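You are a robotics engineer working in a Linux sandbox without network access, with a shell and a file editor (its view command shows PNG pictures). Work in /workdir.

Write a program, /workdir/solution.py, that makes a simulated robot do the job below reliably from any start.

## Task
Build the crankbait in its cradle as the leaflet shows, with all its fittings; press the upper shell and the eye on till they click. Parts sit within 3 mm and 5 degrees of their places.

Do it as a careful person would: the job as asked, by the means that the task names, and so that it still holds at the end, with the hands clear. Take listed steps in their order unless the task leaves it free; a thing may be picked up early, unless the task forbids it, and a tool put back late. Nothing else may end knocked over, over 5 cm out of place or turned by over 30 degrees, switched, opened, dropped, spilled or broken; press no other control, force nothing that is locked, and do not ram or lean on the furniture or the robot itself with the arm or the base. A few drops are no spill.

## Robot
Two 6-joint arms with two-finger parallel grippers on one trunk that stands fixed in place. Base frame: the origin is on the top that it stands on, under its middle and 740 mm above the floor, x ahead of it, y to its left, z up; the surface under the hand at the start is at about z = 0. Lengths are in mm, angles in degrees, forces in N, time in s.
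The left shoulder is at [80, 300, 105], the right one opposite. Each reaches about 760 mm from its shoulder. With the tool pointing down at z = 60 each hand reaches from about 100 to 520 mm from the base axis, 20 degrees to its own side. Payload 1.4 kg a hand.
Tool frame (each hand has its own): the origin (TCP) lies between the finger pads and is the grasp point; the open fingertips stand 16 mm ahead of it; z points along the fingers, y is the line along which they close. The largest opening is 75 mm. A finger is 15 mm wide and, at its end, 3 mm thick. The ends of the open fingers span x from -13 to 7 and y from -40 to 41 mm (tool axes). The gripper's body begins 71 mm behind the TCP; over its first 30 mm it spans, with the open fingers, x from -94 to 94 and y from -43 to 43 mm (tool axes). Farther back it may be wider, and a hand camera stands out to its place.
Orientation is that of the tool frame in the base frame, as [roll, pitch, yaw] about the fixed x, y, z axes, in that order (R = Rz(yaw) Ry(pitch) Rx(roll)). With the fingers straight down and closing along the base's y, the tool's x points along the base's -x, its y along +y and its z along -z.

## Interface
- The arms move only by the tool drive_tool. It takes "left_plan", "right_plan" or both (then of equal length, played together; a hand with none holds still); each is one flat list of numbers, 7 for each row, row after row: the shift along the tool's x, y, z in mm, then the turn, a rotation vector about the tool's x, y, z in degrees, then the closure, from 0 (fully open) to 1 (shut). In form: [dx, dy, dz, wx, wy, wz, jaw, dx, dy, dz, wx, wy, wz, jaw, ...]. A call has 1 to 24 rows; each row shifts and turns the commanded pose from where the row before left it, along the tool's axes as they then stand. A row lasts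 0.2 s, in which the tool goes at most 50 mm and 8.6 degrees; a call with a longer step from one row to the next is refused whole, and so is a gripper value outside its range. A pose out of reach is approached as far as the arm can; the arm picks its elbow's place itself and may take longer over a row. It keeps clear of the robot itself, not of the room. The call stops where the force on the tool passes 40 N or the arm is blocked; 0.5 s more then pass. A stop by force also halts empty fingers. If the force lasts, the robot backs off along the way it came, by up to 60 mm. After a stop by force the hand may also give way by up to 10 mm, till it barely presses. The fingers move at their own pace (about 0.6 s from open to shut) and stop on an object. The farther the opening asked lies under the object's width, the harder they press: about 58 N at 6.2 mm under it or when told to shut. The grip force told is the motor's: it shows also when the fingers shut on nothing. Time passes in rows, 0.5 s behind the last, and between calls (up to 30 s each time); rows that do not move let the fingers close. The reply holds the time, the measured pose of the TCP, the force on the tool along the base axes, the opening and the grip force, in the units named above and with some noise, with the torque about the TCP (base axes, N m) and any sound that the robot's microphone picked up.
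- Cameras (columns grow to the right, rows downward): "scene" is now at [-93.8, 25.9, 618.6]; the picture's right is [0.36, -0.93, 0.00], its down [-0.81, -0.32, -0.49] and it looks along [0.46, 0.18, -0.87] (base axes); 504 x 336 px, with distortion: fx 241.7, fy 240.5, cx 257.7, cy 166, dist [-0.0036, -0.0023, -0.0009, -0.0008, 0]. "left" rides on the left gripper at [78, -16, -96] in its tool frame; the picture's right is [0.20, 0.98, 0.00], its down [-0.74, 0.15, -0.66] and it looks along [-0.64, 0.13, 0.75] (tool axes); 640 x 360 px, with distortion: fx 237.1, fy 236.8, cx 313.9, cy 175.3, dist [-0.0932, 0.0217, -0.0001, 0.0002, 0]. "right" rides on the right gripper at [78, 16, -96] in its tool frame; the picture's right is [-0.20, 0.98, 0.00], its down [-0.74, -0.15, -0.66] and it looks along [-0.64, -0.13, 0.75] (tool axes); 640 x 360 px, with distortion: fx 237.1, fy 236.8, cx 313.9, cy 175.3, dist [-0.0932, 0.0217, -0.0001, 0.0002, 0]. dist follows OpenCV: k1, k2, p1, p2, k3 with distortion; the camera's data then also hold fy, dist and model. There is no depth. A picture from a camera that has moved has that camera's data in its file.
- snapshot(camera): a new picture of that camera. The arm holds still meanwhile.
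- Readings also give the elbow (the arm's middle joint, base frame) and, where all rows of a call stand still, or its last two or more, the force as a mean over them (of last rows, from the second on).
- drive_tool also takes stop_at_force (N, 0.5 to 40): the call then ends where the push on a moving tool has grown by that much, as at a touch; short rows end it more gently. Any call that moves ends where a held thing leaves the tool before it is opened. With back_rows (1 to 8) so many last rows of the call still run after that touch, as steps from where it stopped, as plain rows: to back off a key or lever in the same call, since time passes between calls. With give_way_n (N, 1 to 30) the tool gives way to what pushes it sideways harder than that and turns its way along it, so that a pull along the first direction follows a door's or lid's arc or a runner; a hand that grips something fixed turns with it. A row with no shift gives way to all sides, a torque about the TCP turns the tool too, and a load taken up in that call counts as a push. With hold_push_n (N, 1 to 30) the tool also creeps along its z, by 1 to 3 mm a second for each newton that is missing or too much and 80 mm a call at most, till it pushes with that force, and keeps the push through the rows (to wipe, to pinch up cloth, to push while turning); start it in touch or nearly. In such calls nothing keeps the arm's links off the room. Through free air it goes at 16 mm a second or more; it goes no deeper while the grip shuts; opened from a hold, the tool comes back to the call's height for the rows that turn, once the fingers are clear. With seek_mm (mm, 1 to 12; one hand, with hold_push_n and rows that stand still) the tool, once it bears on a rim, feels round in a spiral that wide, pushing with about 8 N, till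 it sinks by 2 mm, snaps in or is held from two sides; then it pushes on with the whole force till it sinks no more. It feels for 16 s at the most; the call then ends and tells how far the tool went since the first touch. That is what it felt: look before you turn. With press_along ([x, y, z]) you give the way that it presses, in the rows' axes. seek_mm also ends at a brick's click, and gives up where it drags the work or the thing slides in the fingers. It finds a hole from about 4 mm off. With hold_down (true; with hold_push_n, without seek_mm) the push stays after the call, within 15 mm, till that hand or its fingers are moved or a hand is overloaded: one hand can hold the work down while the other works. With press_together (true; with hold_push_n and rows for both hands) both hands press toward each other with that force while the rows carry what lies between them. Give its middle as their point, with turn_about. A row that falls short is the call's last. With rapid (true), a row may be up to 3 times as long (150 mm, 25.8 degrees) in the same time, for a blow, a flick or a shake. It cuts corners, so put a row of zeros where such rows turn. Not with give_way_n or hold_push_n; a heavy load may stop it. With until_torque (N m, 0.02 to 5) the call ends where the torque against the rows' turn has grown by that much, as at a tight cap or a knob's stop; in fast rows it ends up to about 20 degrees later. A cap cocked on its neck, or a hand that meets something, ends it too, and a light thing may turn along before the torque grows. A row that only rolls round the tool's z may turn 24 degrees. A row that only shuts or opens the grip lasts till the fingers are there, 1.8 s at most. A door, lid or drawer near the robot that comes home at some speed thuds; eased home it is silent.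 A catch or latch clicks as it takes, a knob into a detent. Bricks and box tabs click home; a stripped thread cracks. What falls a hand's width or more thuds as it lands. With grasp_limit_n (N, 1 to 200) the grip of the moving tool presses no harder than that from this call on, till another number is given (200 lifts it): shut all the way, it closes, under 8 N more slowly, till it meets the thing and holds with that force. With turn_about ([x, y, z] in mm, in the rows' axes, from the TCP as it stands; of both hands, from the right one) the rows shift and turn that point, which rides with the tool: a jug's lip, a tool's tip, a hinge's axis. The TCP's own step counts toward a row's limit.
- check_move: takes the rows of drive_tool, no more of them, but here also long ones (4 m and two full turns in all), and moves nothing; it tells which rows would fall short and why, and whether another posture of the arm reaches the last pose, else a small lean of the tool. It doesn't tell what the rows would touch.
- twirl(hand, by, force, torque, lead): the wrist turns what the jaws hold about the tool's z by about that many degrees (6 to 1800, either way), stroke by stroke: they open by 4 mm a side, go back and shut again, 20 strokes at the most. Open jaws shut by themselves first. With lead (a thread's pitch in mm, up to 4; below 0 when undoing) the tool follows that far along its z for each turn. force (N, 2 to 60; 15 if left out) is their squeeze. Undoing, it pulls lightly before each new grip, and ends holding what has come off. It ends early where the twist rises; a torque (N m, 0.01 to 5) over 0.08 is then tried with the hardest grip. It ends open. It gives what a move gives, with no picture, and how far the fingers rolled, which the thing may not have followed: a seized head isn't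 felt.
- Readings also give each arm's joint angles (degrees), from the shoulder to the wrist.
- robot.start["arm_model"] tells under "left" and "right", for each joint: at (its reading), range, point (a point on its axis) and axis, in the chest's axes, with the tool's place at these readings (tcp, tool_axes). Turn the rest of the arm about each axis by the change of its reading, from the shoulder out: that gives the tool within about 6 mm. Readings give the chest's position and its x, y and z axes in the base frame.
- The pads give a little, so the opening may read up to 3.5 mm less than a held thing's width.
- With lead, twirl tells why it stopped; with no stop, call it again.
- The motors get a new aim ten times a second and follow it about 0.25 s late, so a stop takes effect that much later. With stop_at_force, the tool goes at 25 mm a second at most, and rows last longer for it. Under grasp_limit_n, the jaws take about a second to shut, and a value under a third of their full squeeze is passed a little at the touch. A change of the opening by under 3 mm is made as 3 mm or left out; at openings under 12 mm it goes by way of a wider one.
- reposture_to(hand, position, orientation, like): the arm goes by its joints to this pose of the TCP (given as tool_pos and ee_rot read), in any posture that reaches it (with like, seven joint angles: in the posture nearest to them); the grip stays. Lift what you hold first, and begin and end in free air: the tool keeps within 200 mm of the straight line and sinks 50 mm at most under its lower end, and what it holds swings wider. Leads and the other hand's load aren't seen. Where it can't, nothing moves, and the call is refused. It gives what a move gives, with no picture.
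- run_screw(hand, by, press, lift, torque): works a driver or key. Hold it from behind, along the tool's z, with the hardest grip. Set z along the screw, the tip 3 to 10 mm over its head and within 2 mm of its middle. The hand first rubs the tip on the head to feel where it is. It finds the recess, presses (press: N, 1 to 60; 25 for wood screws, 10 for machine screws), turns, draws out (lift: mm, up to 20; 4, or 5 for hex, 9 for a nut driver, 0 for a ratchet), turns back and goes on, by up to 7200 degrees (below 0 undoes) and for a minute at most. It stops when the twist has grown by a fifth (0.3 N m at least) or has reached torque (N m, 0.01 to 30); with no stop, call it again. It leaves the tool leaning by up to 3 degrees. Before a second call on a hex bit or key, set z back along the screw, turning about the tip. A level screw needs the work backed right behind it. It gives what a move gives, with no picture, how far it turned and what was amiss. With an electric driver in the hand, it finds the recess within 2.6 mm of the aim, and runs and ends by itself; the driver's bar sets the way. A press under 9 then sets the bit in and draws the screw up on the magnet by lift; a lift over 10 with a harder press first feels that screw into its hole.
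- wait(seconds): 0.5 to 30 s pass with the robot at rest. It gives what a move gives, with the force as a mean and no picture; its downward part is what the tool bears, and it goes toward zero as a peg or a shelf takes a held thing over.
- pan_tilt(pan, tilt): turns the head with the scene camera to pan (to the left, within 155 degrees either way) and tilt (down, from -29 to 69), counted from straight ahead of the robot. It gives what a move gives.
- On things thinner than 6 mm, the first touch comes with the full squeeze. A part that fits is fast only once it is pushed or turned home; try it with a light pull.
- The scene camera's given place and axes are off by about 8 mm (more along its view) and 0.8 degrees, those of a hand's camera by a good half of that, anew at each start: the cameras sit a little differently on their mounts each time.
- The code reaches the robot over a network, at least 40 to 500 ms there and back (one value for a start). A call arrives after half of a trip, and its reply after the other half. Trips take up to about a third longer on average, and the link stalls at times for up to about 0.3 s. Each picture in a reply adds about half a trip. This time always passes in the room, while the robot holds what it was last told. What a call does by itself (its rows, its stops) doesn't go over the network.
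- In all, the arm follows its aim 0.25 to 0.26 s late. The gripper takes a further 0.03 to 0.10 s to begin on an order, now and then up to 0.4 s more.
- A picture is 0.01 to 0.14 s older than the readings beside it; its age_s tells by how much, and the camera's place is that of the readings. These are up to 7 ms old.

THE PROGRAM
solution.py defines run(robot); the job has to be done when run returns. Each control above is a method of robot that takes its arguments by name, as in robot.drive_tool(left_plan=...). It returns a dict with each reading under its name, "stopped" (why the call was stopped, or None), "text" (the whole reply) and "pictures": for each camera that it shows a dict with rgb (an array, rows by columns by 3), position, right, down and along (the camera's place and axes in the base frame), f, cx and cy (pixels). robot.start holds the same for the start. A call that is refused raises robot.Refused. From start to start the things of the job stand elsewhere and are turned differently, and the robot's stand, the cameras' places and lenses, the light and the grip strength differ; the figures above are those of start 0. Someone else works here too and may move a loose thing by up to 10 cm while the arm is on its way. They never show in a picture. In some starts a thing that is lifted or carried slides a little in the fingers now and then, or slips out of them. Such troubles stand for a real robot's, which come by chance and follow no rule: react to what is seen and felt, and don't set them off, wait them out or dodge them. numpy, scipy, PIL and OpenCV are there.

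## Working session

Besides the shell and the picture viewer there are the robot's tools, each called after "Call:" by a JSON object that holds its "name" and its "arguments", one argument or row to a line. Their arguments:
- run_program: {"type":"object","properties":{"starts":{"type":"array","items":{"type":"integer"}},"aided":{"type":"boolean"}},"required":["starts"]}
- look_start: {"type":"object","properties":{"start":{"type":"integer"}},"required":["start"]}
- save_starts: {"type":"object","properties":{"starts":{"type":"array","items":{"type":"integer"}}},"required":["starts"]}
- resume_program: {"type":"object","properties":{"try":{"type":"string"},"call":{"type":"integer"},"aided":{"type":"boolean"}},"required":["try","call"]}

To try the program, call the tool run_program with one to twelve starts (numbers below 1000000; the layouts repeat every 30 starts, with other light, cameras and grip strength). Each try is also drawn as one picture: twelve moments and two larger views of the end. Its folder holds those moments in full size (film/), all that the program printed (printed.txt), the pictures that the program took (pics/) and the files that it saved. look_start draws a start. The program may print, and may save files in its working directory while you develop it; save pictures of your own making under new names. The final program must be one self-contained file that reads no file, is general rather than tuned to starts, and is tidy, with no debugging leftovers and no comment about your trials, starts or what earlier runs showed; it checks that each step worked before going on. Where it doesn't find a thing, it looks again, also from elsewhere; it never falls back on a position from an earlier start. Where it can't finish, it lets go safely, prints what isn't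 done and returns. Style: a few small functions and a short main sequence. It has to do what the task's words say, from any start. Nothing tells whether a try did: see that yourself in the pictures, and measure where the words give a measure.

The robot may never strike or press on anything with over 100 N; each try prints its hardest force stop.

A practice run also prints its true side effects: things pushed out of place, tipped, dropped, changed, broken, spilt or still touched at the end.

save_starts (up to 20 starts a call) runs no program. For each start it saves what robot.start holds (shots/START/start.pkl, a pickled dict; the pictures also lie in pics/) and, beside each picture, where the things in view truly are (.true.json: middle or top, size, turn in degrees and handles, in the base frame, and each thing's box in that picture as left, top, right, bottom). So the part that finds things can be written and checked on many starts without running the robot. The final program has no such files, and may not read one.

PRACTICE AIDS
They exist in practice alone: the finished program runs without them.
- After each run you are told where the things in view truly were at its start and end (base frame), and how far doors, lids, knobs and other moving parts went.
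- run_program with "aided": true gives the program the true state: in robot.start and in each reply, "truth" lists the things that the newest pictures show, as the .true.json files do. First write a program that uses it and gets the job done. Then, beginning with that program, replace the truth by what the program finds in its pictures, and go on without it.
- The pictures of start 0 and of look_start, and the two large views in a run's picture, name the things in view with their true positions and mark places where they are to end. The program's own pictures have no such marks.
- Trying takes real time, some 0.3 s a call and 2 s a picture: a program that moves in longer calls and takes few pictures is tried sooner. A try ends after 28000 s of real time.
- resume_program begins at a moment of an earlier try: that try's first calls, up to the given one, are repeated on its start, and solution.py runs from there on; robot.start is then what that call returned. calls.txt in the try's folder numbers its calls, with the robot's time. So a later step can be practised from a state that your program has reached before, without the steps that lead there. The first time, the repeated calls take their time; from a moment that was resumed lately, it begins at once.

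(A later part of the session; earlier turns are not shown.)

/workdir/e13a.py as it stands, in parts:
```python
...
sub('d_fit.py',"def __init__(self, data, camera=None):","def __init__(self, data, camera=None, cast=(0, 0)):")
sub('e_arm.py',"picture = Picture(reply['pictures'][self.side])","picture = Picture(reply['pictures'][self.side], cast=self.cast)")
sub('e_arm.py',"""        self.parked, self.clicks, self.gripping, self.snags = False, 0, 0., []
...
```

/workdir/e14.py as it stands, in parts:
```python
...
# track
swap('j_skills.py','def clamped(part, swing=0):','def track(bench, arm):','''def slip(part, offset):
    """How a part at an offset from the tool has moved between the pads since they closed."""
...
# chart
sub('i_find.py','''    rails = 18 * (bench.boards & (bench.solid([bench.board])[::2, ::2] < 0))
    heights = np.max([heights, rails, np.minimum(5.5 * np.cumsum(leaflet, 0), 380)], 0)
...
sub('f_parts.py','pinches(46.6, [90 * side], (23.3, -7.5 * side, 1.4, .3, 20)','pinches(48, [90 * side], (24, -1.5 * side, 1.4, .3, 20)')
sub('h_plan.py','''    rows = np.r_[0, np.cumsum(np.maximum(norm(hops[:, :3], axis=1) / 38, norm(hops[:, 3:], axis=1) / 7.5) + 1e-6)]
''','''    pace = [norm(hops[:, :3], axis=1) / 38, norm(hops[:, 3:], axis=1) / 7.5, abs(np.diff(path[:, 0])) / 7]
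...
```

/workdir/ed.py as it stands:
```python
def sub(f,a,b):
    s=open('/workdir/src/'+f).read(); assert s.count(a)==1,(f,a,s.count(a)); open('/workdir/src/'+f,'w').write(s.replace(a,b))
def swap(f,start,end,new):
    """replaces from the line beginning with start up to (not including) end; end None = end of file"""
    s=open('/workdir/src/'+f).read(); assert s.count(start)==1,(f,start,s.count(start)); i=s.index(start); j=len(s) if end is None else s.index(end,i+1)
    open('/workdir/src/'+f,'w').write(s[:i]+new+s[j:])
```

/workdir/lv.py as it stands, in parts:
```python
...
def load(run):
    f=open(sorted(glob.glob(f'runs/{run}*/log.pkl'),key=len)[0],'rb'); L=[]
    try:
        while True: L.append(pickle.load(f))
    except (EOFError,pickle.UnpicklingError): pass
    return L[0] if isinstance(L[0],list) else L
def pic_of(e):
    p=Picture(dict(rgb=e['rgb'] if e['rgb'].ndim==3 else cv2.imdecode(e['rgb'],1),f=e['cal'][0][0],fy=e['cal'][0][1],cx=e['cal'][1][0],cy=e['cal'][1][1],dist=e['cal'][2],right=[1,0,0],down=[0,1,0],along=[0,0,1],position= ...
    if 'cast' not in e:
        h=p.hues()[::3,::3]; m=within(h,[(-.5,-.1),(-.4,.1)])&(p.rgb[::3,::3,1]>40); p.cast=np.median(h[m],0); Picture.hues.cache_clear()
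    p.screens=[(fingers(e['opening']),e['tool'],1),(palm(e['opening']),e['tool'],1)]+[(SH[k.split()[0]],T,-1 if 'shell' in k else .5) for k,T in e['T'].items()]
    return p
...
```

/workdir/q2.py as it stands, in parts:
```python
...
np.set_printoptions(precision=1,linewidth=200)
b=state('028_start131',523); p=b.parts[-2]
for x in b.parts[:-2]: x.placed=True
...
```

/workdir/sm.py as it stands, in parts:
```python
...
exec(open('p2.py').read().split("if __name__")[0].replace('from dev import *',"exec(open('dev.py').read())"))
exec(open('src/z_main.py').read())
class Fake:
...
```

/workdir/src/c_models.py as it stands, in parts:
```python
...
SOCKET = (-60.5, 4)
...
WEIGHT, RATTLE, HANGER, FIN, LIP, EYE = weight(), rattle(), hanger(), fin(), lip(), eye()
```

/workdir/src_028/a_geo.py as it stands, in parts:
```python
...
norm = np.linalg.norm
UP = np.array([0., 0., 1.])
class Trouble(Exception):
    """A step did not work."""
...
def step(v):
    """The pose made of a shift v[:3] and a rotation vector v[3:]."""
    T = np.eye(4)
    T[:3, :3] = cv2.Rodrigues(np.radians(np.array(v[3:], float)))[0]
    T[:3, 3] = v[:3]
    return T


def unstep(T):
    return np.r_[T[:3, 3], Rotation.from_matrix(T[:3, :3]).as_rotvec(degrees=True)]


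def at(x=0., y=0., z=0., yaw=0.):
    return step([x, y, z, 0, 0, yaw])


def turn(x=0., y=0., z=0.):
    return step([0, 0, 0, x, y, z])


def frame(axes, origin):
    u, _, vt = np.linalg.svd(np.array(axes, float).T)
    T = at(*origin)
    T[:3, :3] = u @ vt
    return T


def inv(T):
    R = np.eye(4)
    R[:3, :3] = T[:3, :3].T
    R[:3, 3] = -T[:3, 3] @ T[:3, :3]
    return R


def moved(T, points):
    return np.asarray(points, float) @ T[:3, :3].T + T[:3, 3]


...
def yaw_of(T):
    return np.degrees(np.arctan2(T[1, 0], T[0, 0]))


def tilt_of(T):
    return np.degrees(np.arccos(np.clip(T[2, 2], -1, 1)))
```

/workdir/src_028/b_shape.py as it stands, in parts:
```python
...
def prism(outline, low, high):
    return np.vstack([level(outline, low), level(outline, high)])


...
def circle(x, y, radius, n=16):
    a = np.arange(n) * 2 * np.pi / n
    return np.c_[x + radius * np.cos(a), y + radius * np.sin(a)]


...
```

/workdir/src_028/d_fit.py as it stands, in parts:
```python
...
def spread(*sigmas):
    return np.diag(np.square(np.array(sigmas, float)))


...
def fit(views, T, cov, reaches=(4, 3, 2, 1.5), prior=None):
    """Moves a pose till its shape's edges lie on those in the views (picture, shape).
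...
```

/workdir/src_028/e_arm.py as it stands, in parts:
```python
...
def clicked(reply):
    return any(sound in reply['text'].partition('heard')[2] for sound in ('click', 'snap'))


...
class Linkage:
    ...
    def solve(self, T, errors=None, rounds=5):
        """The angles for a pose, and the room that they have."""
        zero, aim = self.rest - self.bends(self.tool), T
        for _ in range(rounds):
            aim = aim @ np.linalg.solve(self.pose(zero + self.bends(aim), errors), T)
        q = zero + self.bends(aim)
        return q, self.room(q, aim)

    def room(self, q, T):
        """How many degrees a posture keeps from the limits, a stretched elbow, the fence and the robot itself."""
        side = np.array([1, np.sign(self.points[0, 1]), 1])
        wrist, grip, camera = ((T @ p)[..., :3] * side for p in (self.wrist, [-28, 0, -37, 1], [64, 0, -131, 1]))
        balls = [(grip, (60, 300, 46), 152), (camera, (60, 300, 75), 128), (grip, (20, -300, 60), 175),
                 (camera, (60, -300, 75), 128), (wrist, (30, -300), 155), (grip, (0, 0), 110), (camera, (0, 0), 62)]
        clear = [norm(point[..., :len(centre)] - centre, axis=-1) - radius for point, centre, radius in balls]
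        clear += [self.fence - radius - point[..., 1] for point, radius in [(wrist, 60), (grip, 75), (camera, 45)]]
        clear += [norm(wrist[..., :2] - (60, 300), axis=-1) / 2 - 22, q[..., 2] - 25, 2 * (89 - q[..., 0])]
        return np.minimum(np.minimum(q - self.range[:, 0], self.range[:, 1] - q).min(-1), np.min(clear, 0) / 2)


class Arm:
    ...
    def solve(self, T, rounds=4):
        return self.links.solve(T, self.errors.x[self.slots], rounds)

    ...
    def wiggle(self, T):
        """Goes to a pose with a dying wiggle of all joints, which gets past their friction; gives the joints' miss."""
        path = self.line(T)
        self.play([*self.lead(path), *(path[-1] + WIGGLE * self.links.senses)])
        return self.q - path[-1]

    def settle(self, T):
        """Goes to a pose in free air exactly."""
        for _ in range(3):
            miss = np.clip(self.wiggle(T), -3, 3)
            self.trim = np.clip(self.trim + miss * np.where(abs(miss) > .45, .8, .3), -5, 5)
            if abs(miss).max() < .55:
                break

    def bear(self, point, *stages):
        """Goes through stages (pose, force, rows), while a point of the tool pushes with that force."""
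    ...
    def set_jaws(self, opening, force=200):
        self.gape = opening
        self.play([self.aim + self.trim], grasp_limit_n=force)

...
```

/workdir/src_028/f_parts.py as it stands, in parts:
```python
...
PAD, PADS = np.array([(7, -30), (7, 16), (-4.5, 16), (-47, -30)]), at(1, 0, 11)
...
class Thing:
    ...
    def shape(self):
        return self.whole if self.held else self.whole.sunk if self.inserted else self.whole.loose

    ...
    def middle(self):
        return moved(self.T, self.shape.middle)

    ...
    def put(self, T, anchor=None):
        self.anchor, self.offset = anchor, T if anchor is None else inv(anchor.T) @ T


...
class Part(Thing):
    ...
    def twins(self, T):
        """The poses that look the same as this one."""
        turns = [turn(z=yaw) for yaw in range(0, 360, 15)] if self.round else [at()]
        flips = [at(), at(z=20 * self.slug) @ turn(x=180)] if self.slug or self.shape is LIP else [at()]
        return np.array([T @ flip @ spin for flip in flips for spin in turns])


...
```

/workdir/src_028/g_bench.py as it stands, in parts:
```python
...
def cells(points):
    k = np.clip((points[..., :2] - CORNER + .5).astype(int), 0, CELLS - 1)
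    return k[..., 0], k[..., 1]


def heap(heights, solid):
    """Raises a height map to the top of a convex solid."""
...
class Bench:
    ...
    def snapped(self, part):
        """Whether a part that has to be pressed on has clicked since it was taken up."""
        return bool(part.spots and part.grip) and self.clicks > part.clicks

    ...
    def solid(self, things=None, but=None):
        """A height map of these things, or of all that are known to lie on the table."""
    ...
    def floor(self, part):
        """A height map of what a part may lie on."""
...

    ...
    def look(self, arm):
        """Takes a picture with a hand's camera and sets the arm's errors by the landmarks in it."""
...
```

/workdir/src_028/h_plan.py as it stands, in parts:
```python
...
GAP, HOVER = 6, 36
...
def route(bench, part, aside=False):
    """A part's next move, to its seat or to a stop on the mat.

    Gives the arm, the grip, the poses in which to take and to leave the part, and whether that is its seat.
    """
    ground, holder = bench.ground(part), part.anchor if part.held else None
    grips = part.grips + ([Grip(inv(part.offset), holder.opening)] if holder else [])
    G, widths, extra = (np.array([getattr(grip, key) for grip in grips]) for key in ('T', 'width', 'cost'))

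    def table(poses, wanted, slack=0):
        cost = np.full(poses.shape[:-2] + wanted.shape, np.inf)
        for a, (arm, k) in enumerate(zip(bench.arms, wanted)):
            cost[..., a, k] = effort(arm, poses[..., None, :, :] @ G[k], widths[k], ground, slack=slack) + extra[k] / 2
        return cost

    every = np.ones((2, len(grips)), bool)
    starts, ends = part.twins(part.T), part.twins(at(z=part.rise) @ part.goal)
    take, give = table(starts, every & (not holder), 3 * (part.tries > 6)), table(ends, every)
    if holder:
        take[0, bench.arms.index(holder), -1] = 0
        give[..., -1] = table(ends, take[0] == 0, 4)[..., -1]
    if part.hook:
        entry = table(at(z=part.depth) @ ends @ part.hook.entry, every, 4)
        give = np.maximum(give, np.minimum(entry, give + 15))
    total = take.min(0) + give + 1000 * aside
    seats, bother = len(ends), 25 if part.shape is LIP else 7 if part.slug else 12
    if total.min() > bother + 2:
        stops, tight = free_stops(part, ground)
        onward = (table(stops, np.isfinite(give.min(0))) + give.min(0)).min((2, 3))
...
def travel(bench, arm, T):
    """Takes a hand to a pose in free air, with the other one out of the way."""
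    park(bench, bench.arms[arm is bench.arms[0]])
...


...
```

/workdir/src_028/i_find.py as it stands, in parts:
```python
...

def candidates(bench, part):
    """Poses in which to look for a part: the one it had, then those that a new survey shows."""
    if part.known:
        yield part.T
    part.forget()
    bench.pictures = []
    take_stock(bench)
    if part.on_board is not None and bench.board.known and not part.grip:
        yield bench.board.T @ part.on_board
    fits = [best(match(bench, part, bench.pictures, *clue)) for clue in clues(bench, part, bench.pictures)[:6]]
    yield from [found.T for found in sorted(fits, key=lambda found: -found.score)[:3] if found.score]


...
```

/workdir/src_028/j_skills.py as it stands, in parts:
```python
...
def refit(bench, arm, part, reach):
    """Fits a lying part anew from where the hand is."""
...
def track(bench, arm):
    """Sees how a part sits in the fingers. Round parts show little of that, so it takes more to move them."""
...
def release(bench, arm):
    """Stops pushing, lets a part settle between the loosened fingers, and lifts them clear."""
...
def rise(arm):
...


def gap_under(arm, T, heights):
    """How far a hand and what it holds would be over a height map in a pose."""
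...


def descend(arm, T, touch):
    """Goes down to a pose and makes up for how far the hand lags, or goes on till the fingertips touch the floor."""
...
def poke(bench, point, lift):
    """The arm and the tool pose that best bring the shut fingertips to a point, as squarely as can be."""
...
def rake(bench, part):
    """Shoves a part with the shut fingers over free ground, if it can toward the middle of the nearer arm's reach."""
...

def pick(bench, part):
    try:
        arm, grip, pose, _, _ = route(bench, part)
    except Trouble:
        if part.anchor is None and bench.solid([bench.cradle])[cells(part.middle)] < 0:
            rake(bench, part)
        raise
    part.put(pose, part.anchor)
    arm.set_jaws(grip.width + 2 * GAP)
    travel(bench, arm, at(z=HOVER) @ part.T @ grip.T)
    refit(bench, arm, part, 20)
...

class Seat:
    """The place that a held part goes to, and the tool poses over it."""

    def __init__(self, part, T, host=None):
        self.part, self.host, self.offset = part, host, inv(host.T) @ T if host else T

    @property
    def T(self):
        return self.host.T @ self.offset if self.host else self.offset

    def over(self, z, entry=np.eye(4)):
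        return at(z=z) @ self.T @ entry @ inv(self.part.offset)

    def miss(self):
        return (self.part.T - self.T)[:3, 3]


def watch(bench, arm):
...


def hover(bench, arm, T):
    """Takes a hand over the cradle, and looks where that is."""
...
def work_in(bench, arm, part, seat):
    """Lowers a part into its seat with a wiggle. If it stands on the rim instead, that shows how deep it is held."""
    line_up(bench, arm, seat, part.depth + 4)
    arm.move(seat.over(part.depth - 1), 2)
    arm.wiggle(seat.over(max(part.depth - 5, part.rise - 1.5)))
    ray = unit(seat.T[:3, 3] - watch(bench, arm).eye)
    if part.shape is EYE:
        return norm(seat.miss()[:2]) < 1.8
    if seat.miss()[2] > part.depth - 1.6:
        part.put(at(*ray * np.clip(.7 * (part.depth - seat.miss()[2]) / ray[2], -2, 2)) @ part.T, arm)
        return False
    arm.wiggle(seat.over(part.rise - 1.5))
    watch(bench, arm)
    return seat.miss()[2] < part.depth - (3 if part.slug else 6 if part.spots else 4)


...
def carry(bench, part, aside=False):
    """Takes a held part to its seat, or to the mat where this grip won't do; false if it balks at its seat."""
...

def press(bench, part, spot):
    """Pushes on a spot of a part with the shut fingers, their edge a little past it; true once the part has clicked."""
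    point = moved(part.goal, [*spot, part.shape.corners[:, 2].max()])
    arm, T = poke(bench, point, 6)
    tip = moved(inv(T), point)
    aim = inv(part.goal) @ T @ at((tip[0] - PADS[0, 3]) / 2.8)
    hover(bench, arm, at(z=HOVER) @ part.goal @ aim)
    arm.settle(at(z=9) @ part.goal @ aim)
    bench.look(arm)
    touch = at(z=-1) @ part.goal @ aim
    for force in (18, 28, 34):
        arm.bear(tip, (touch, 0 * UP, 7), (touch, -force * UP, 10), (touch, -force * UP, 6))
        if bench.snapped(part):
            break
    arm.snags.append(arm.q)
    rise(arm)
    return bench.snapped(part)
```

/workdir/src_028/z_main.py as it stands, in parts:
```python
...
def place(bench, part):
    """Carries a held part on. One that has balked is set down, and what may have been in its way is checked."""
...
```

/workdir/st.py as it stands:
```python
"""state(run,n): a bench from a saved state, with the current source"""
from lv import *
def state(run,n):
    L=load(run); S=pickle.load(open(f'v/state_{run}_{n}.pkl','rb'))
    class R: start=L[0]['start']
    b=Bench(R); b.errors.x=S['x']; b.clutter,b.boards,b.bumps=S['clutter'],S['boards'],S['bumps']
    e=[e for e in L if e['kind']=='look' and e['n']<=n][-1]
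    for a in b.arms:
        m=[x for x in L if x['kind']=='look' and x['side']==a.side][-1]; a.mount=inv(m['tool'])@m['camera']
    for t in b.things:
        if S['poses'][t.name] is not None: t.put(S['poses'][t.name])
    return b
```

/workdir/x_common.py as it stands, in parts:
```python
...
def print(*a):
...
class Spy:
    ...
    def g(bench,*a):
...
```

View /workdir/runs/028_start130/film.png

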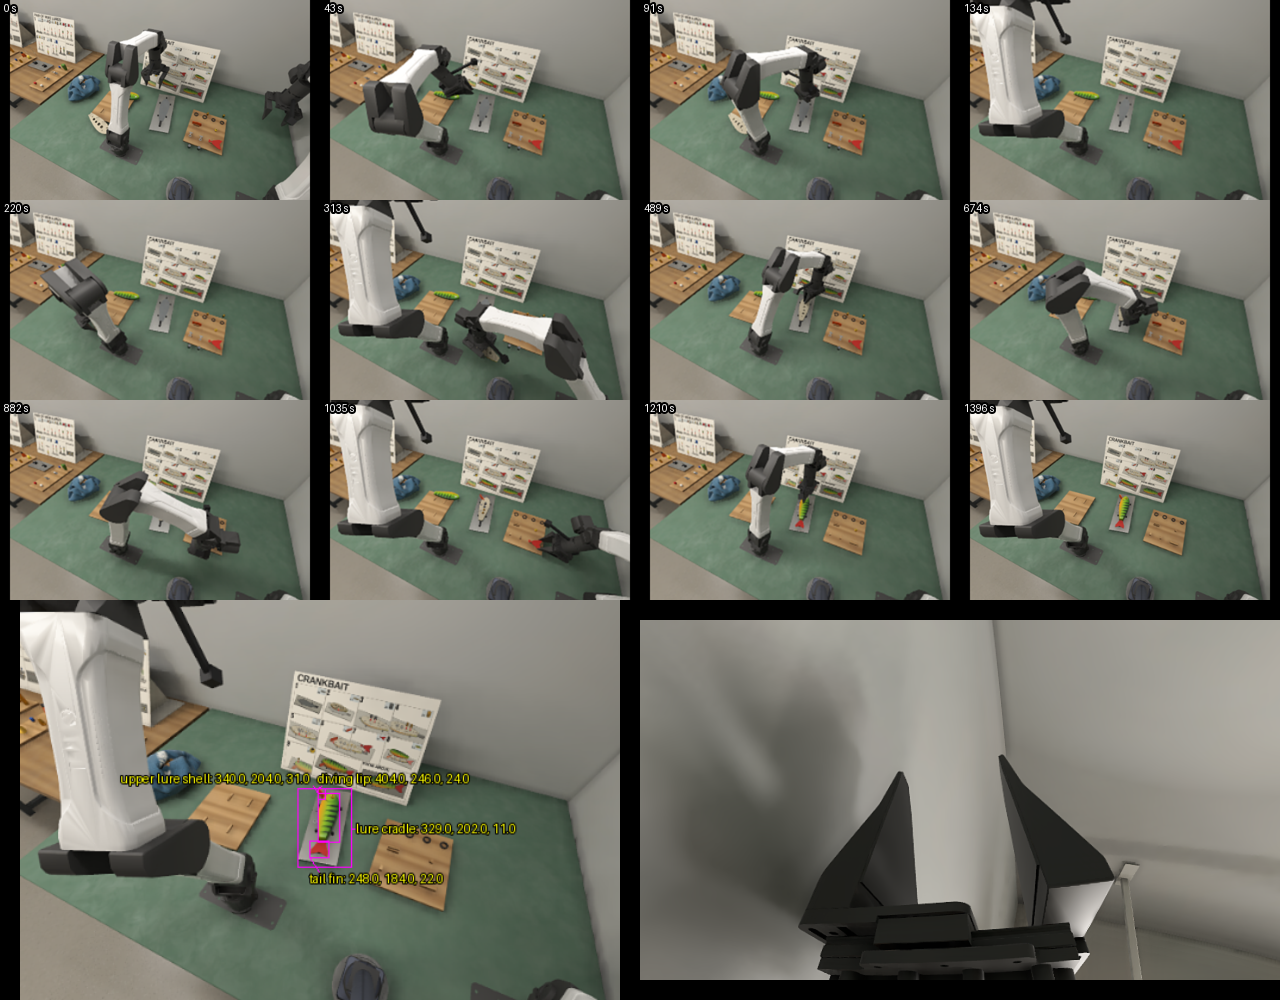

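```bash
cd /workdir && cat src/d_fit.py | sed -n 1,220p; cat ed.py
```

```text
# ---------------------------------------------------------------- fitting shapes to pictures

GLARE = 5


class Picture:
    """A picture, where its camera stood, and what stands in the way in it."""

    def __init__(self, data, camera=None, cast=(0, 0)):
        self.rgb = data['rgb']
        self.focal = np.array([data['f'], data.get('fy', data['f'])])
        self.centre = np.array([data['cx'], data['cy']])
        self.lens = np.array(data.get('dist', np.zeros(5)), float)
        self.size = np.array(self.rgb.shape[1::-1])
        told = frame([data['right'], data['down'], data['along']], data['position'])
        self.camera = told if camera is None else camera
        self.cast, self.screens, self.above = cast, [], None

    @functools.lru_cache(2)
    def hues(self):
        """Each pixel's colour, counted from the cast: the colour in which its camera shows the mat."""
        red, green, blue = cv2.split(np.log(cv2.GaussianBlur(np.float32(self.rgb), (0, 0), .7) + 8))
        hue = cv2.merge([red - green, blue - green]) - np.float32(self.cast)
        hue[self.rgb[..., 1] > 238] = GLARE
        return hue

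    @functools.lru_cache(4)
    def image(self, kind, soft=0):
        """The image to look for edges in: softened by so much, or else in linear light.

        Steel is told by its hue alone, and what is glossy and yellow gets its colour back where it glares.
        """
        image = np.float32(self.rgb)
        if kind == 'steel':
            image[:] = np.interp(self.hues()[..., 1:], (0, .2), (180, 220))
        elif kind == 'glossy':
            glare = grown(np.interp(image[..., 1], (225, 242), (0, 1)), 1)
            image[..., 2] *= cv2.GaussianBlur(1 - glare, (0, 0), .7)
        return cv2.GaussianBlur(image, (0, 0), soft) if soft else cv2.pow(image / 255, 2.2)

    def likeness(self, shape, T, shifts=np.zeros((1, 2))):
        """The share of a shape that has its colour, at each shift.

        A tipped mirror has any, unless it is seen edge-on. So has what is glossy when it is seen head-on.
        The eye, lying face down, must show no trace of a pupil.
        """
        face_down, squarely = shape.colour is YELLOW and T[2, 2] < -.9, unit(self.eye - T[:3, 3]) @ T[:3, 2]
        points = moved(T, level(circle(0, 0, 1.2), 0) if face_down else shape.facing(T[2, :3]).inner)
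        uv = self.pixels(points[self.shows(points, but=shape)])
        if shape.mirror and tilt_of(T) > 25:
            return np.full(len(shifts), float(squarely > .6))
        glaring = min(squarely, T[2, 2]) > .95 if shape.colour is YELLOW else abs(squarely) > .975
        if shape.colour is None or len(uv) < 5 or glaring and shape.kind == 'glossy':
            return np.ones(len(shifts))
        return within(sample(self.hues(), uv[:, None] + shifts), shape.colour).mean(0) ** (8 if face_down else 1)

    @property
    def eye(self):
        return self.camera[:3, 3]

    def pixels(self, points):
        p = moved(inv(self.camera), points)
        depth = np.maximum(p[..., 2], 1e-3)
        x, y = np.clip(p[..., 0] / depth, -3, 3), np.clip(p[..., 1] / depth, -3, 3)
        k1, k2, p1, p2, _ = self.lens
        r = x * x + y * y
        grow = 1 + k1 * r + k2 * r * r
        return np.stack([x * grow + 2 * p1 * x * y + p2 * (r + 2 * x * x),
                         y * grow + 2 * p2 * x * y + p1 * (r + 2 * y * y)], -1) * self.focal + self.centre

    def rays(self, pixels):
        K = np.diag([*self.focal, 1.])
        K[:2, 2] = self.centre
        flat = cv2.undistortPointsIter(np.array(pixels, float).reshape(-1, 1, 2), K, self.lens,
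                                       None, None, (3, 30, 1e-6))[:, 0]
        return unit(np.c_[flat, np.ones(len(flat))] @ self.camera[:3, :3].T)

    def shows(self, points, but=None, border=4):
        """Which points are in the frame and behind none of the screens."""
        uv = self.pixels(points)
        seen = ((uv > border) & (uv < self.size - 1 - border)).all(1)
        for shape, T, margin in self.screens:
            if shape is not but:
                seen &= ~shape.hides(moved(inv(T), self.eye), moved(inv(T), points), margin)
        return seen

    def edges(self, shape, T):
        """A shape's visible edges: their points on it, pixels, normals and tints."""
        points, ways, tints = shape.facing(T[2, :3]).edges(moved(inv(T), self.eye))
        k = self.shows(moved(T, points), but=shape)
        uv = self.pixels(moved(T, points[k]))
        way = unit(self.pixels(moved(T, points[k] + .1 * ways[k])) - uv)
        return points[k], uv, np.c_[-way[:, 1], way[:, 0]], tints[k]


def within(hue, colour):
    """Which hues are of a colour; glare passes for that of a metal."""
    glare = (colour in (GREY, BRASS)) & (abs(hue[..., 1] - GLARE) < 3)
    return (cv2.inRange(hue, *np.transpose(colour)) > 0) | glare


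def grown(image, radius):
    return cv2.dilate(image, cv2.getStructuringElement(cv2.MORPH_ELLIPSE, (2 * radius + 1,) * 2))


def sample(image, uv, how=cv2.INTER_LINEAR):
    return cv2.remap(image, np.ascontiguousarray(uv, np.float32), None, how, borderMode=cv2.BORDER_REPLICATE)


def contrast(slope, tints):
    """The strength of colour slopes (edge, place, colour) of the kind that the tints ask."""
    strength, free = (slope @ np.float32(unit(tints))[..., None])[..., 0], ~tints.any(1)
    strength[free] = np.sqrt(slope[free] ** 2 @ np.ones(3, np.float32))
    return strength


def find_edges(image, uv, normals, tints, reach):
    """How far along each normal the edge truly lies, and how much to trust that."""
    s = np.arange(-reach - 3, reach + 3.01, .25)
    line = uv[:, None] + s[:, None] * normals[:, None]
    aside = normals[:, None, ::-1] * [.6, -.6]
    light = sum(sample(image, line + k * aside, cv2.INTER_CUBIC) for k in (-1, 0, 1)) / 3
    shade = np.maximum(light, 1e-6) ** (1 / 2.2) * 255
    strength = contrast(4 * gaussian_filter1d(shade, 2, axis=1, order=1), tints)
    peak = (strength >= np.roll(strength, 1, 1)) & (strength >= np.roll(strength, -1, 1)) & (abs(s) <= reach)
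    rank = np.sqrt(np.maximum(strength, 0)) * np.exp(-.7 * (s / reach) ** 2) * peak
    k, rows = rank.argmax(1), np.arange(len(uv))
    slope = gaussian_filter1d(light, 2, axis=1, order=1)
    inside = shade[rows, np.maximum(k - 8, 0)] + 10
    kind = np.where(tints.any(1)[:, None], tints / inside ** 1.2, slope[rows, k])
    slope = np.maximum(np.einsum('ijk,ik->ij', slope, kind), 0) + 1e-15
    offset = s[k]
    for _ in range(4):
        weight = slope * np.exp(-.5 * (s - offset[:, None]) ** 2)
        offset = weight @ s / weight.sum(1)
    trust = np.clip((strength[rows, k] - 2.5) / 8, 0, 1) * peak[rows, k] * (abs(offset - s[k]) < 1)
    glare = ((shade.min(2) > 250) & (abs(s - offset[:, None]) < 2)).any(1)
    return offset, trust * np.where(glare, .45, 1)


class Fit:
    """A pose, the share of the edges that bear it out, and how well it is known."""

    def __init__(self, T, score=0., count=0, cov=None):
        self.T, self.score, self.count, self.cov = T, score, count, cov


def best(fits):
    return max(fits, key=lambda found: found.score, default=Fit(None))


def spread(*sigmas):
    return np.diag(np.square(np.array(sigmas, float)))


def upright(T, *sigmas):
    """A spread along the base's axes, told in the axes of a pose."""
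    R = block_diag(T[:3, :3], T[:3, :3])
    return R.T @ spread(*sigmas) @ R


def fit(views, T, cov, reaches=(4, 3, 2, 1.5), prior=None):
    """Moves a pose till its shape's edges lie on those in the views (picture, shape).

    One more unknown for each view takes up that all edges may seem a little too far out.
    """
    prior = T if prior is None else prior
    blur, bleeds = views[0][1].blur, np.eye(len(views))
    firmness = np.linalg.inv(block_diag(cov, views[0][1].bleed ** 2 * bleeds))
    for reach in reaches:
        J, miss, trust = [np.zeros((0, len(firmness)))], [[]], [[]]
        for (picture, shape), bleed in zip(views, bleeds):
            points, uv, normals, tints = picture.edges(shape, T)
            if len(points):
                offset, weight = find_edges(picture.image(shape.kind), uv, normals, tints, reach + blur - 1)
                nudged = picture.pixels(moved(T, points[:, None] + .01 * np.eye(3)))
                pull = np.einsum('ijk,ik->ij', nudged - uv[:, None], normals) / .01
                J.append(np.c_[pull, np.radians(np.cross(points, pull)), np.tile(bleed, (len(uv), 1))])
                miss.append(offset)
                trust.append(weight)
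        J, miss, trust = np.vstack(J), np.concatenate(miss), np.concatenate(trust)
        off, change = np.r_[unstep(inv(prior) @ T), 0 * bleeds[0]], np.zeros(len(firmness))
        for width in blur * np.geomspace(reach, max(.3, reach / 5), 5):
            weight = trust / (1 + ((miss - J @ change) / width) ** 2) ** 2 / (.4 * blur ** 2) ** 2
            H = J.T @ (weight[:, None] * J) + firmness
            change = np.linalg.solve(H, J.T @ (weight * miss) - firmness @ off)
        T = T @ step(change[:6])
    agree = np.minimum(1, 2 * trust) * np.exp(-((miss - J @ change) / (.8 * blur)) ** 4)
    colour = min(1, 6 / blur ** 2 * max(picture.likeness(shape, T)[0] for picture, shape in views))
    return Fit(T, colour * agree.sum() / max(len(agree), views[0][1].least), len(agree), np.linalg.inv(H)[:6, :6])


def slide(picture, shape, T, reach):
    """The best shift of a shape across the picture, up to a reach in pixels: (score, pose)."""
    points, uv, normals, tints = picture.edges(shape, T)
    if len(points) < 10:
        return 0., T
    k = np.linspace(0, len(points) - 1, min(len(points), 120)).astype(int)
    uv, normals, tints = uv[k], normals[k], tints[k]
    stride = 1 if reach < 16 else 2
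    s = np.arange(-reach, reach + 1, stride)
    shifts = np.stack(np.meshgrid(s, s), -1).reshape(-1, 2)
    soft = picture.image(shape.kind, .5 + .6 * stride)
    outer, inner = (sample(soft, np.float32(uv + side * normals)[:, None] + np.float32(shifts)) for side in (1, -1))
    score = np.tanh(contrast(outer - inner, tints) / 14).mean(0) - .05 * (shifts ** 2).sum(1) / reach ** 2
    score += .8 * np.minimum(picture.likeness(shape, T, shifts), .25)
    a, b = picture.rays([uv.mean(0), uv.mean(0) + shifts[score.argmax()]])
    return score.max(), at(*picture.eye) @ turn(*np.degrees(np.cross(a, b))) @ at(*-picture.eye) @ T


def locate(picture, shape, guesses, cov, reach):
    """The best fit of a shape near any of the guessed poses, with a spread in its own axes or sigmas in the base's."""
    slid = sorted(((*slide(picture, shape, T, reach), T) for T in guesses), key=lambda s: -s[0])
    fits = [Fit(guesses[0], cov=np.eye(6))]
    for _, T, guess in slid[:3]:
        found = fit([(picture, shape)], T, cov if np.ndim(cov) == 2 else upright(guess, *cov), (6, 4, 3, 2, 1.5), guess)
        if found.T[2, :3] @ guess[2, :3] > .93:
            fits.append(found)
    return best(fits)
def sub(f,a,b):
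    s=open('/workdir/src/'+f).read(); assert s.count(a)==1,(f,a,s.count(a)); open('/workdir/src/'+f,'w').write(s.replace(a,b))
def swap(f,start,end,new):
    """replaces from the line beginning with start up to (not including) end; end None = end of file"""
    s=open('/workdir/src/'+f).read(); assert s.count(start)==1,(f,start,s.count(start)); i=s.index(start); j=len(s) if end is None else s.index(end,i+1)
    open('/workdir/src/'+f,'w').write(s[:i]+new+s[j:])
```

```bash
cd /workdir && cat > t24.py <<'E'
from lv import *
np.set_printoptions(precision=1)
R=[]
for d in sorted(glob.glob('runs/02[45678]_start*')):
    try: L=load(d[5:])
    except Exception: continue
    for i,e in enumerate(L):
        if e['tag']=='eye' and e['kind']=='look' and e['where'].startswith('hover<press'):
            p=pic_of(e); out=[]
            for z,c in ((3,(.7,.7,1,3,3,1)),(2,(1,1,1.5,4,4,1))):
                T=e['T']['upper shell']@at(*SOCKET,10+z); g=fit([(p,EYE)],T,spread(*c)); out+=[g.score,(inv(T)@g.T)[:3,3]]
            res=[x['text'][:11] for x in L[i:] if x['kind']=='note'][:1]
            R.append((out[0],'%s %d n%d %.2f %s  %.2f %s %s'%(d[7:],e['n'],g.count,*out,res)))
R.sort(); print(len(R)); print('\n'.join(r[1] for r in R[:24]))
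E
python t24.py 2>&1 | cut -c1-130
```

```text
58
8_start127 528 n105 0.00 [-1.5  0.3  0.4]  0.00 [-1.8  0.4  0.8] ['press False']
8_start127 510 n102 0.16 [ 0.  -0.6  0.3]  0.88 [1.9 4.3 1.6] ['press False']
6_start34 536 n55 0.39 [0.8 0.1 0.2]  0.59 [0.7 0.4 0. ] ['press True ']
8_start127 519 n90 0.41 [-1.9 -0.  -0.8]  0.30 [-1.8  0.3 -0.5] ['press False']
7_start113 468 n61 0.50 [ 0.8  0.1 -0.3]  0.58 [0.1 0.7 0.3] ['press True ']
8_start130 557 n76 0.54 [ 0.8 -2.8 -0.9]  0.72 [ 0.1 -4.1 -1. ] ['press False']
6_start73 843 n114 0.55 [0.8 0.2 0.5]  0.55 [0.7 0.2 1.1] ['press True ']
4_start51 731 n99 0.56 [ 1.5 -0.7  1.5]  0.59 [ 2.  -0.7  2.1] ['press False']
5_start41 467 n78 0.57 [-0.2 -0.1 -0.2]  0.68 [ 1.1 -0.2  0.4] ['press True ']
8_start146 446 n92 0.57 [ 0.2 -0.2  0.1]  0.68 [0.8 0.  0.7] ['press True ']
7_start118 522 n72 0.57 [ 1.4 -1.2  0.7]  0.59 [ 1.7 -1.4  1. ] ['press True ']
7_start115 450 n98 0.58 [0.1 0.2 0.3]  0.73 [0.6 1.3 0.2] ['press True ']
5_start54 442 n75 0.58 [ 0.4 -0.3 -0.1]  0.60 [1.1 0.2 0.3] ['press True ']
8_start135 489 n114 0.59 [0.5 0.3 0.8]  0.60 [0.7 0.4 1.5] ['press True ']
6_start79 551 n93 0.59 [1.2 0.8 0.3]  0.81 [2.2 0.5 0.3] ['press True ']
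6_start73 738 n91 0.60 [ 0.1 -0.2 -0. ]  0.71 [0.6 0.7 0.6] ['press False']
6_start73 747 n111 0.60 [-0.  -0.5 -0.2]  0.61 [-0.2 -0.4  0.3] ['press False']
8_start121 473 n86 0.61 [ 0.5 -0.4  0.1]  0.70 [ 1.1 -0.5  0.6] ['press True ']
6_start52 477 n93 0.61 [ 0.8 -0.6  0.3]  0.65 [ 1.4 -0.6  0.7] ['press True ']
7_start102 748 n99 0.61 [ 0.5 -0.7  0.3]  0.62 [ 0.6 -0.5  0.4] ['press True ']
6_start44 455 n86 0.61 [ 0.2 -0.6 -0.6]  0.72 [ 0.6 -0.5 -0.6] ['press True ']
7_start97 601 n94 0.62 [ 0.4 -0.7  0.1]  0.67 [ 0.6 -0.5  0.5] ['press True ']
7_start106 504 n98 0.63 [0.5 0.6 0.2]  0.72 [0.4 1.8 0.5] ['press True ']
4_start59 606 n90 0.63 [-0.5 -0.3 -0.1]  0.68 [-0.9 -0.7  0.5] ['press True ']
```

```bash
cd /workdir && sed -i 's/for z,c in ((3,(.7,.7,1,3,3,1)),(2,(1,1,1.5,4,4,1)))/for z,c in ((1,(.7,.7,1,3,3,1)),(2,(.7,.7,1,3,3,1)))/; s/R\[:24\]/R[:12]/' t24.py && python t24.py 2>&1 | cut -c1-130
```

```text
58
8_start127 528 n109 0.00 [-1.7  0.8  1.1]  0.00 [-1.8  0.5  0.7] ['press False']
8_start127 510 n105 0.12 [ 0.9 -0.4  1.1]  0.81 [1.5 4.2 1.7] ['press False']
8_start127 519 n88 0.20 [-1.4  0.5 -0.1]  0.29 [-1.6  0.3 -0.4] ['press False']
8_start130 557 n84 0.54 [ 0.9 -2.6  0.6]  0.51 [ 1.  -2.6 -0.1] ['press False']
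6_start73 843 n114 0.55 [0.5 0.7 1.3]  0.55 [0.7 0.5 0.9] ['press True ']
4_start51 731 n102 0.56 [ 2.3 -0.7  2. ]  0.59 [ 1.9 -0.7  1.9] ['press False']
6_start48 517 n87 0.56 [ 0.2 -0.9  1. ]  0.58 [ 0.2 -0.7  0.7] ['press True ']
8_start135 489 n114 0.58 [ 1.1 -0.   1.5]  0.59 [0.7 0.1 1.2] ['press True ']
6_start34 536 n62 0.58 [0.7 0.3 0.5]  0.41 [ 1.1 -0.   0.4] ['press True ']
7_start95 490 n39 0.59 [-0.5 -0.3  0.2]  0.80 [-0.9 -0.5  0.4] ['press False']
7_start118 522 n72 0.61 [ 1.8 -1.2  1.1]  0.57 [ 1.6 -1.2  0.9] ['press True ']
7_start113 468 n56 0.61 [-0.   0.7  0.5]  0.60 [0.2 0.5 0.2] ['press True ']
```

```bash
cd /workdir && python - <<'E'
from ed import *
# the eye is looked at before each press
sub('i_find.py','''def candidates(bench, part):''','''def in_socket(picture, part):
    """Whether a close picture shows the eye in its socket, and not on the rim."""
    found = fit([(picture, EYE)], at(z=1) @ part.goal, spread(.7, .7, 1, 3, 3, 1))
    return found.score > .38 and norm((found.T - part.goal)[:2, 3]) < 3.3


def candidates(bench, part):''')
swap('j_skills.py','def press(bench, part, spot):',None,'''def push_home(bench, arm, part, aim, tip):
    arm.settle(at(z=9) @ part.goal @ aim)
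    bench.look(arm)
    touch = at(z=-1) @ part.goal @ aim
    for force in (18, 28, 34):
        arm.bear(tip, (touch, 0 * UP, 7), (touch, -force * UP, 10), (touch, -force * UP, 6))
        if bench.snapped(part):
            break


def press(bench, part, spot):
    """Pushes on a spot of a part with the shut fingers, their edge a little past it; true once the part has clicked."""
    point = moved(part.goal, [*spot, part.shape.corners[:, 2].max()])
    arm, T = poke(bench, point, 6)
    tip = moved(inv(T), point)
    aim = inv(part.goal) @ T @ at((tip[0] - PADS[0, 3]) / 2.8)
    hover(bench, arm, at(z=HOVER) @ part.goal @ aim)
    if part.shell or in_socket(bench.look(arm), part):
        push_home(bench, arm, part, aim, tip)
    arm.snags.append(arm.q)
    rise(arm)
    return bench.snapped(part)
''')
sub('j_skills.py','''    if part.shape is EYE:
        return norm(seat.miss()[:2]) < 1.8
''','''    if part.shape is EYE:
        if seat.miss()[2] > part.depth - .4:
            arm.wiggle(seat.over(-2.5))
            watch(bench, arm)
        return norm(seat.miss()[:2]) < 1.8
''')
# the elbow keeps off the wall
sub('e_arm.py','''        clear += [norm(wrist[..., :2] - (60, 300), axis=-1) / 2 - 22,''','''        clear += [self.fence - 415 + 264 * np.sin(np.radians(q[..., :2].clip((0, -90), (90, 0)))).prod(-1)]
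        clear += [norm(wrist[..., :2] - (60, 300), axis=-1) / 2 - 22,''')
# shells at the edge of the reach
sub('h_plan.py','''    starts, ends = part.twins(part.T), part.twins(at(z=part.rise) @ part.goal)
    take, give = table(starts, every & (not holder), 3 * (part.tries > 6)), table(ends, every)
''','''    rolled = [part.T @ turn(x=roll) for roll in (-12, 12) if part.shell]
    starts, ends = np.array([*rolled, *part.twins(part.T)]), part.twins(at(z=part.rise) @ part.goal)
    take, give = table(starts, every & (not holder), 3 * (part.tries > 6)), table(ends, every)
    take[:len(rolled)] += 60
''')
sub('h_plan.py','''        take[0, bench.arms.index(holder), -1] = 0
        give[..., -1] = table(ends, take[0] == 0, 4)[..., -1]''','''        take[-1, bench.arms.index(holder), -1] = 0
        give[..., -1] = table(ends, take[-1] == 0, 4)[..., -1]''')
sub('h_plan.py','''    Gives the arm, the grip, the poses in which to take and to leave the part, and whether that is its seat.
''','''    Gives the arm, the grip, the poses in which to take and to leave the part, and whether that is its seat.
    A shell that cannot be had otherwise is taken as if it lay rolled a little to one side.
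''')
swap('j_skills.py','def pick(bench, part):','class Seat:','''def close_in(bench, arm, part, hold):
    """Brings the open fingers down around a part, to a tool pose in its frame."""
    travel(bench, arm, at(z=HOVER) @ part.T @ hold)
    refit(bench, arm, part, 20)
    for _ in range(3):
        arm.settle(at(z=23 if part.shell else 18) @ part.T @ hold)
        refit(bench, arm, part, 8)
        if norm((part.T @ hold - arm.T)[:2, 3]) < 2.5:
            break
    descend(arm, part.T @ hold, not part.shell and gap_under(arm, part.T @ hold, bench.floor(part)) < 1.5)
    if (arm.T - part.T @ hold)[2, 3] > (4 if part.shape is EYE else 6):
        for x, y, z in moved(arm.T, [(1, side * arm.opening / 2, 16) for side in (1, -1)]) if part.shell else ():
            heap(bench.bumps, prism(circle(x, y, 7), -1, z + 3))
        raise Trouble(f'the fingers did not get down to the {part.name}')


def pick(bench, part):
    """Takes a part up; false if it is held askew, so that it has to be set down again."""
    try:
        arm, grip, pose, _, _ = route(bench, part)
    except Trouble:
        if part.anchor is None and bench.solid([bench.cradle])[cells(part.middle)] < 0:
            rake(bench, part)
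        raise
    hold = inv(part.T) @ pose @ grip.T
    arm.set_jaws(grip.width + 2 * GAP)
    close_in(bench, arm, part, hold)
    arm.set_jaws(0, 60 if part.hook else 45)
    if not .4 * grip.width < arm.opening or abs(arm.opening - grip.width + 1.5) > (7 if part.shell else 3):
        release(bench, arm)
        raise Trouble(f'the fingers missed the {part.name}')
    bench.look(arm)
    part.offset = step(unstep(inv(arm.T) @ part.T @ hold) * [1, 0, 1, 0, 1, 0]) @ inv(grip.T)
    part.anchor, part.grip, part.flat, part.clicks = arm, grip, False, bench.clicks
    arm.load, arm.gripping = part, arm.opening
    height = part.middle[2]
    rise(arm)
    if part.middle[2] < height + 5:
        release(bench, arm)
        raise Trouble(f'the {part.name} does not come up')
    track(bench, arm)
    return not part.shell or np.allclose(hold, grip.T, atol=1e-3)


''')
sub('z_main.py','''        pick(bench, part)
        place(bench, part)
''','''        if pick(bench, part):
            place(bench, part)
        else:
            carry(bench, part, aside=True)
''')
E
grep -n "askew" src/h_plan.py; cat src/a_geo.py | sed -n 1,77p; cat mk.sh; cat > q3.py <<'E'
from st import *
np.set_printoptions(precision=1,linewidth=200)
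b=state('028_start131',523); p=b.parts[-2]
for x in b.parts[:-2]: x.placed=True
t=time.time(); arm,grip,pose,end,seat=route(b,p); print(time.time()-t,arm.side,moved(grip.T,[1,0,16]),unstep(inv(p.T)@pose),end[:3,3],seat, arm.solve(pose@grip.T))
p.put(pose,arm); arm.q=arm.solve(at(z=36)@pose@grip.T)[0]; p.offset=inv(grip.T); arm.load=p; arm.opening=grip.width; p.grip=grip
t=time.time(); arm,grip,pose,end,seat=route(b,p,True); print(time.time()-t,arm.side,end[:3,3],yaw_of(end),tilt_of(end),seat)
E
python q3.py
```

```text
101:        askew = holder or starts[:, 2, 2].max() < .9
102:        for tilt in (0, -8, 8, -16, 16, 90, 104) if askew else (0,):
"""Builds the crankbait in its cradle, in the order of the leaflet.

Every thing is found by fitting its drawn shape to the edges in a hand camera's
picture. The arms are steered by those fits, since their own readings are off by
more than the half millimetre of play that the fittings have.
Lengths are in mm, angles in degrees; poses are 4 x 4 matrices.
"""
import contextlib
import functools
import itertools

import cv2
import numpy as np
from scipy.linalg import block_diag
from scipy.ndimage import gaussian_filter1d
from scipy.spatial import ConvexHull
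from scipy.spatial.transform import Rotation

norm = np.linalg.norm
UP = np.array([0., 0., 1.])


class Trouble(Exception):
    """A step did not work."""


# ---------------------------------------------------------------- poses

def step(v):
    """The pose made of a shift v[:3] and a rotation vector v[3:]."""
    T = np.eye(4)
    T[:3, :3] = cv2.Rodrigues(np.radians(np.array(v[3:], float)))[0]
    T[:3, 3] = v[:3]
    return T


def unstep(T):
    return np.r_[T[:3, 3], Rotation.from_matrix(T[:3, :3]).as_rotvec(degrees=True)]


def at(x=0., y=0., z=0., yaw=0.):
    return step([x, y, z, 0, 0, yaw])


def turn(x=0., y=0., z=0.):
    return step([0, 0, 0, x, y, z])


def frame(axes, origin):
    u, _, vt = np.linalg.svd(np.array(axes, float).T)
    T = at(*origin)
    T[:3, :3] = u @ vt
    return T


def inv(T):
    R = np.eye(4)
    R[:3, :3] = T[:3, :3].T
    R[:3, 3] = -T[:3, 3] @ T[:3, :3]
    return R


def moved(T, points):
    return np.asarray(points, float) @ T[:3, :3].T + T[:3, 3]


def unit(v):
    return v / (norm(v, axis=-1, keepdims=True) + 1e-12)


def yaw_of(T):
    return np.degrees(np.arctan2(T[1, 0], T[0, 0]))


def tilt_of(T):
    return np.degrees(np.arccos(np.clip(T[2, 2], -1, 1)))

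#!/bin/bash
# mk.sh exp.py : experiment build; mk.sh : final build
if [ -n "$1" ]; then cat src/[a-z]_*.py x_common.py "$@" > solution.py; else cat src/[a-z]_*.py > solution.py; fi
python3 -c "import ast;ast.parse(open('solution.py').read())"
python3 chk.pyTraceback (most recent call last):
  File "/workdir/q3.py", line 5, in <module>
    t=time.time(); arm,grip,pose,end,seat=route(b,p); print(time.time()-t,arm.side,moved(grip.T,[1,0,16]),unstep(inv(p.T)@pose),end[:3,3],seat, arm.solve(pose@grip.T))
      ^^^^
NameError: name 'time' is not defined. Did you forget to import 'time'?
```

```bash
cd /workdir && python - <<'E'
from ed import *
sub('h_plan.py','askew = holder or starts[:, 2, 2].max() < .9','askew = holder or starts[len(rolled):, 2, 2].max() < .9')
E
sed -i '1a import time' q3.py && python q3.py; cat sm.py | head -70
```

```text
11.368486881256104 left [40.5 -0.   3.7] [  0.   0.   0. -12.  -0.   0.] [160.   0.   0.] False (array([-14.8,  57.2,  49.1,  77.7, 113.9, -87.1]), np.float64(10.271714332116261))
8.345726490020752 left [160.   0.   0.] -135.0 0.0 False
"""smoke test with a perfect kinematic robot and no pictures"""
exec(open('p2.py').read().split("if __name__")[0].replace('from dev import *',"exec(open('dev.py').read())"))
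exec(open('src/z_main.py').read())
class Fake:
    Refused=type('Refused',(Exception,),{})
    def __init__(s,st):
        s.start=pickle.load(open(f'shots/{st}/start.pkl','rb')); s.T={}; s.o={'left':75,'right':75}; s.n=0; s.b=None; s.snap=False
        for a in('left','right'):
            T=at(*s.start[a+'_tool_pos']); T[:3,:3]=Rotation.from_euler('xyz',s.start[a+'_ee_rot'],degrees=True).as_matrix(); s.T[a]=T
    def reply(s):
        r=dict(stopped=None,text='heard: snap' if s.snap else ''); s.snap=False; s.n+=1
        for a,arm in zip(('left','right'),s.b.arms):
            T=s.T[a]; r.update({a+'_tool_pos':T[:3,3],a+'_ee_rot':Rotation.from_matrix(T[:3,:3]).as_euler('xyz',degrees=True),a+'_opening':s.o[a],a+'_contact_force':[0,0,0],a+'_joint angles':np.insert(arm.links.solve(T)[0],2,0)})
        return r
    def drive_tool(s,**k):
        a='left' if 'left_plan' in k else 'right'; rows=np.reshape(k[a+'_plan'],(-1,7)); assert len(rows)<=24 and norm(rows[:,:3],axis=1).max()<50 and norm(rows[:,3:6],axis=1).max()<8.6
        for r in rows: s.T[a]=s.T[a]@step(r[:6])
        f=sys._getframe(1); names=[]
        while f: 
            names.append(f.f_code.co_name)
            if f.f_code.co_name=='pick': g=f.f_locals.get('grip')
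            f=f.f_back
        if rows[-1,6]<1: s.o[a]=75*(1-rows[-1,6])
        elif 'set_jaws' in names: s.o[a]=g.width-1.2 if 'pick' in names else 0
        if 'press' in names and 'bear' in names: s.snap=rng.random()<.3
        if 'bear' in names: s.T[a]=s.b.arms[a=='right'].links.pose(s.b.arms[a=='right'].solve(sys._getframe(2).f_locals['stages'][-1][0])[0]); s.fix=a
        r=s.reply()
        if 'bear' in names: r['stopped']='x'
        return r
    def reposture_to(s,hand,position,orientation,like):
        T=at(*position); T[:3,:3]=Rotation.from_euler('xyz',orientation,degrees=True).as_matrix(); print('rp%.1f'%norm(T[:3,3]-s.T[hand][:3,3]),end=' '); s.T[hand]=T; return s.reply()
rng=np.random.default_rng(0)
class Pic: pass
def look(b,arm):
    p=Pic(); p.eye=(arm.T@arm.mount)[:3,3]; p.arm=arm; b.cradle.seen=True; return p
Bench.look=look; track=lambda b,a: b.look(a); refit=lambda *a: None; seated=lambda b,p: True
def find(b,p): p.put(at(z=max(0,-moved(p.T,p.shape.corners)[:,2].min()))@p.T); view(b,p.middle,150)
_w=work_in
def work_in(b,a,p,s): return _w(b,a,p,s) and rng.random()<.6
_adv=advance
def advance(b,p): print(p.name,end='; ',flush=True); _adv(b,p)
for st in map(int,sys.argv[1:]):
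    R=Fake(st); b=Bench(R); R.b=b; set_truth(b,[t for v in layout(st).values() for t in v]); b.surveyed=True; b.arms[1].links.fence=max(FENCE,330-b.board.T[1,3])
    for p in b.parts:
        p.flat=p.on_board is not None
        if not p.known: p.put(at(200,-20,0))
    assemble(b); withdraw(b); print('\n',st,R.n,'fence',b.arms[1].links.fence,'parked room',b.arms[1].links.room(PARKED,b.arms[1].links.pose(PARKED)),b.arms[1].links.pose(PARKED)[:3,3])
```

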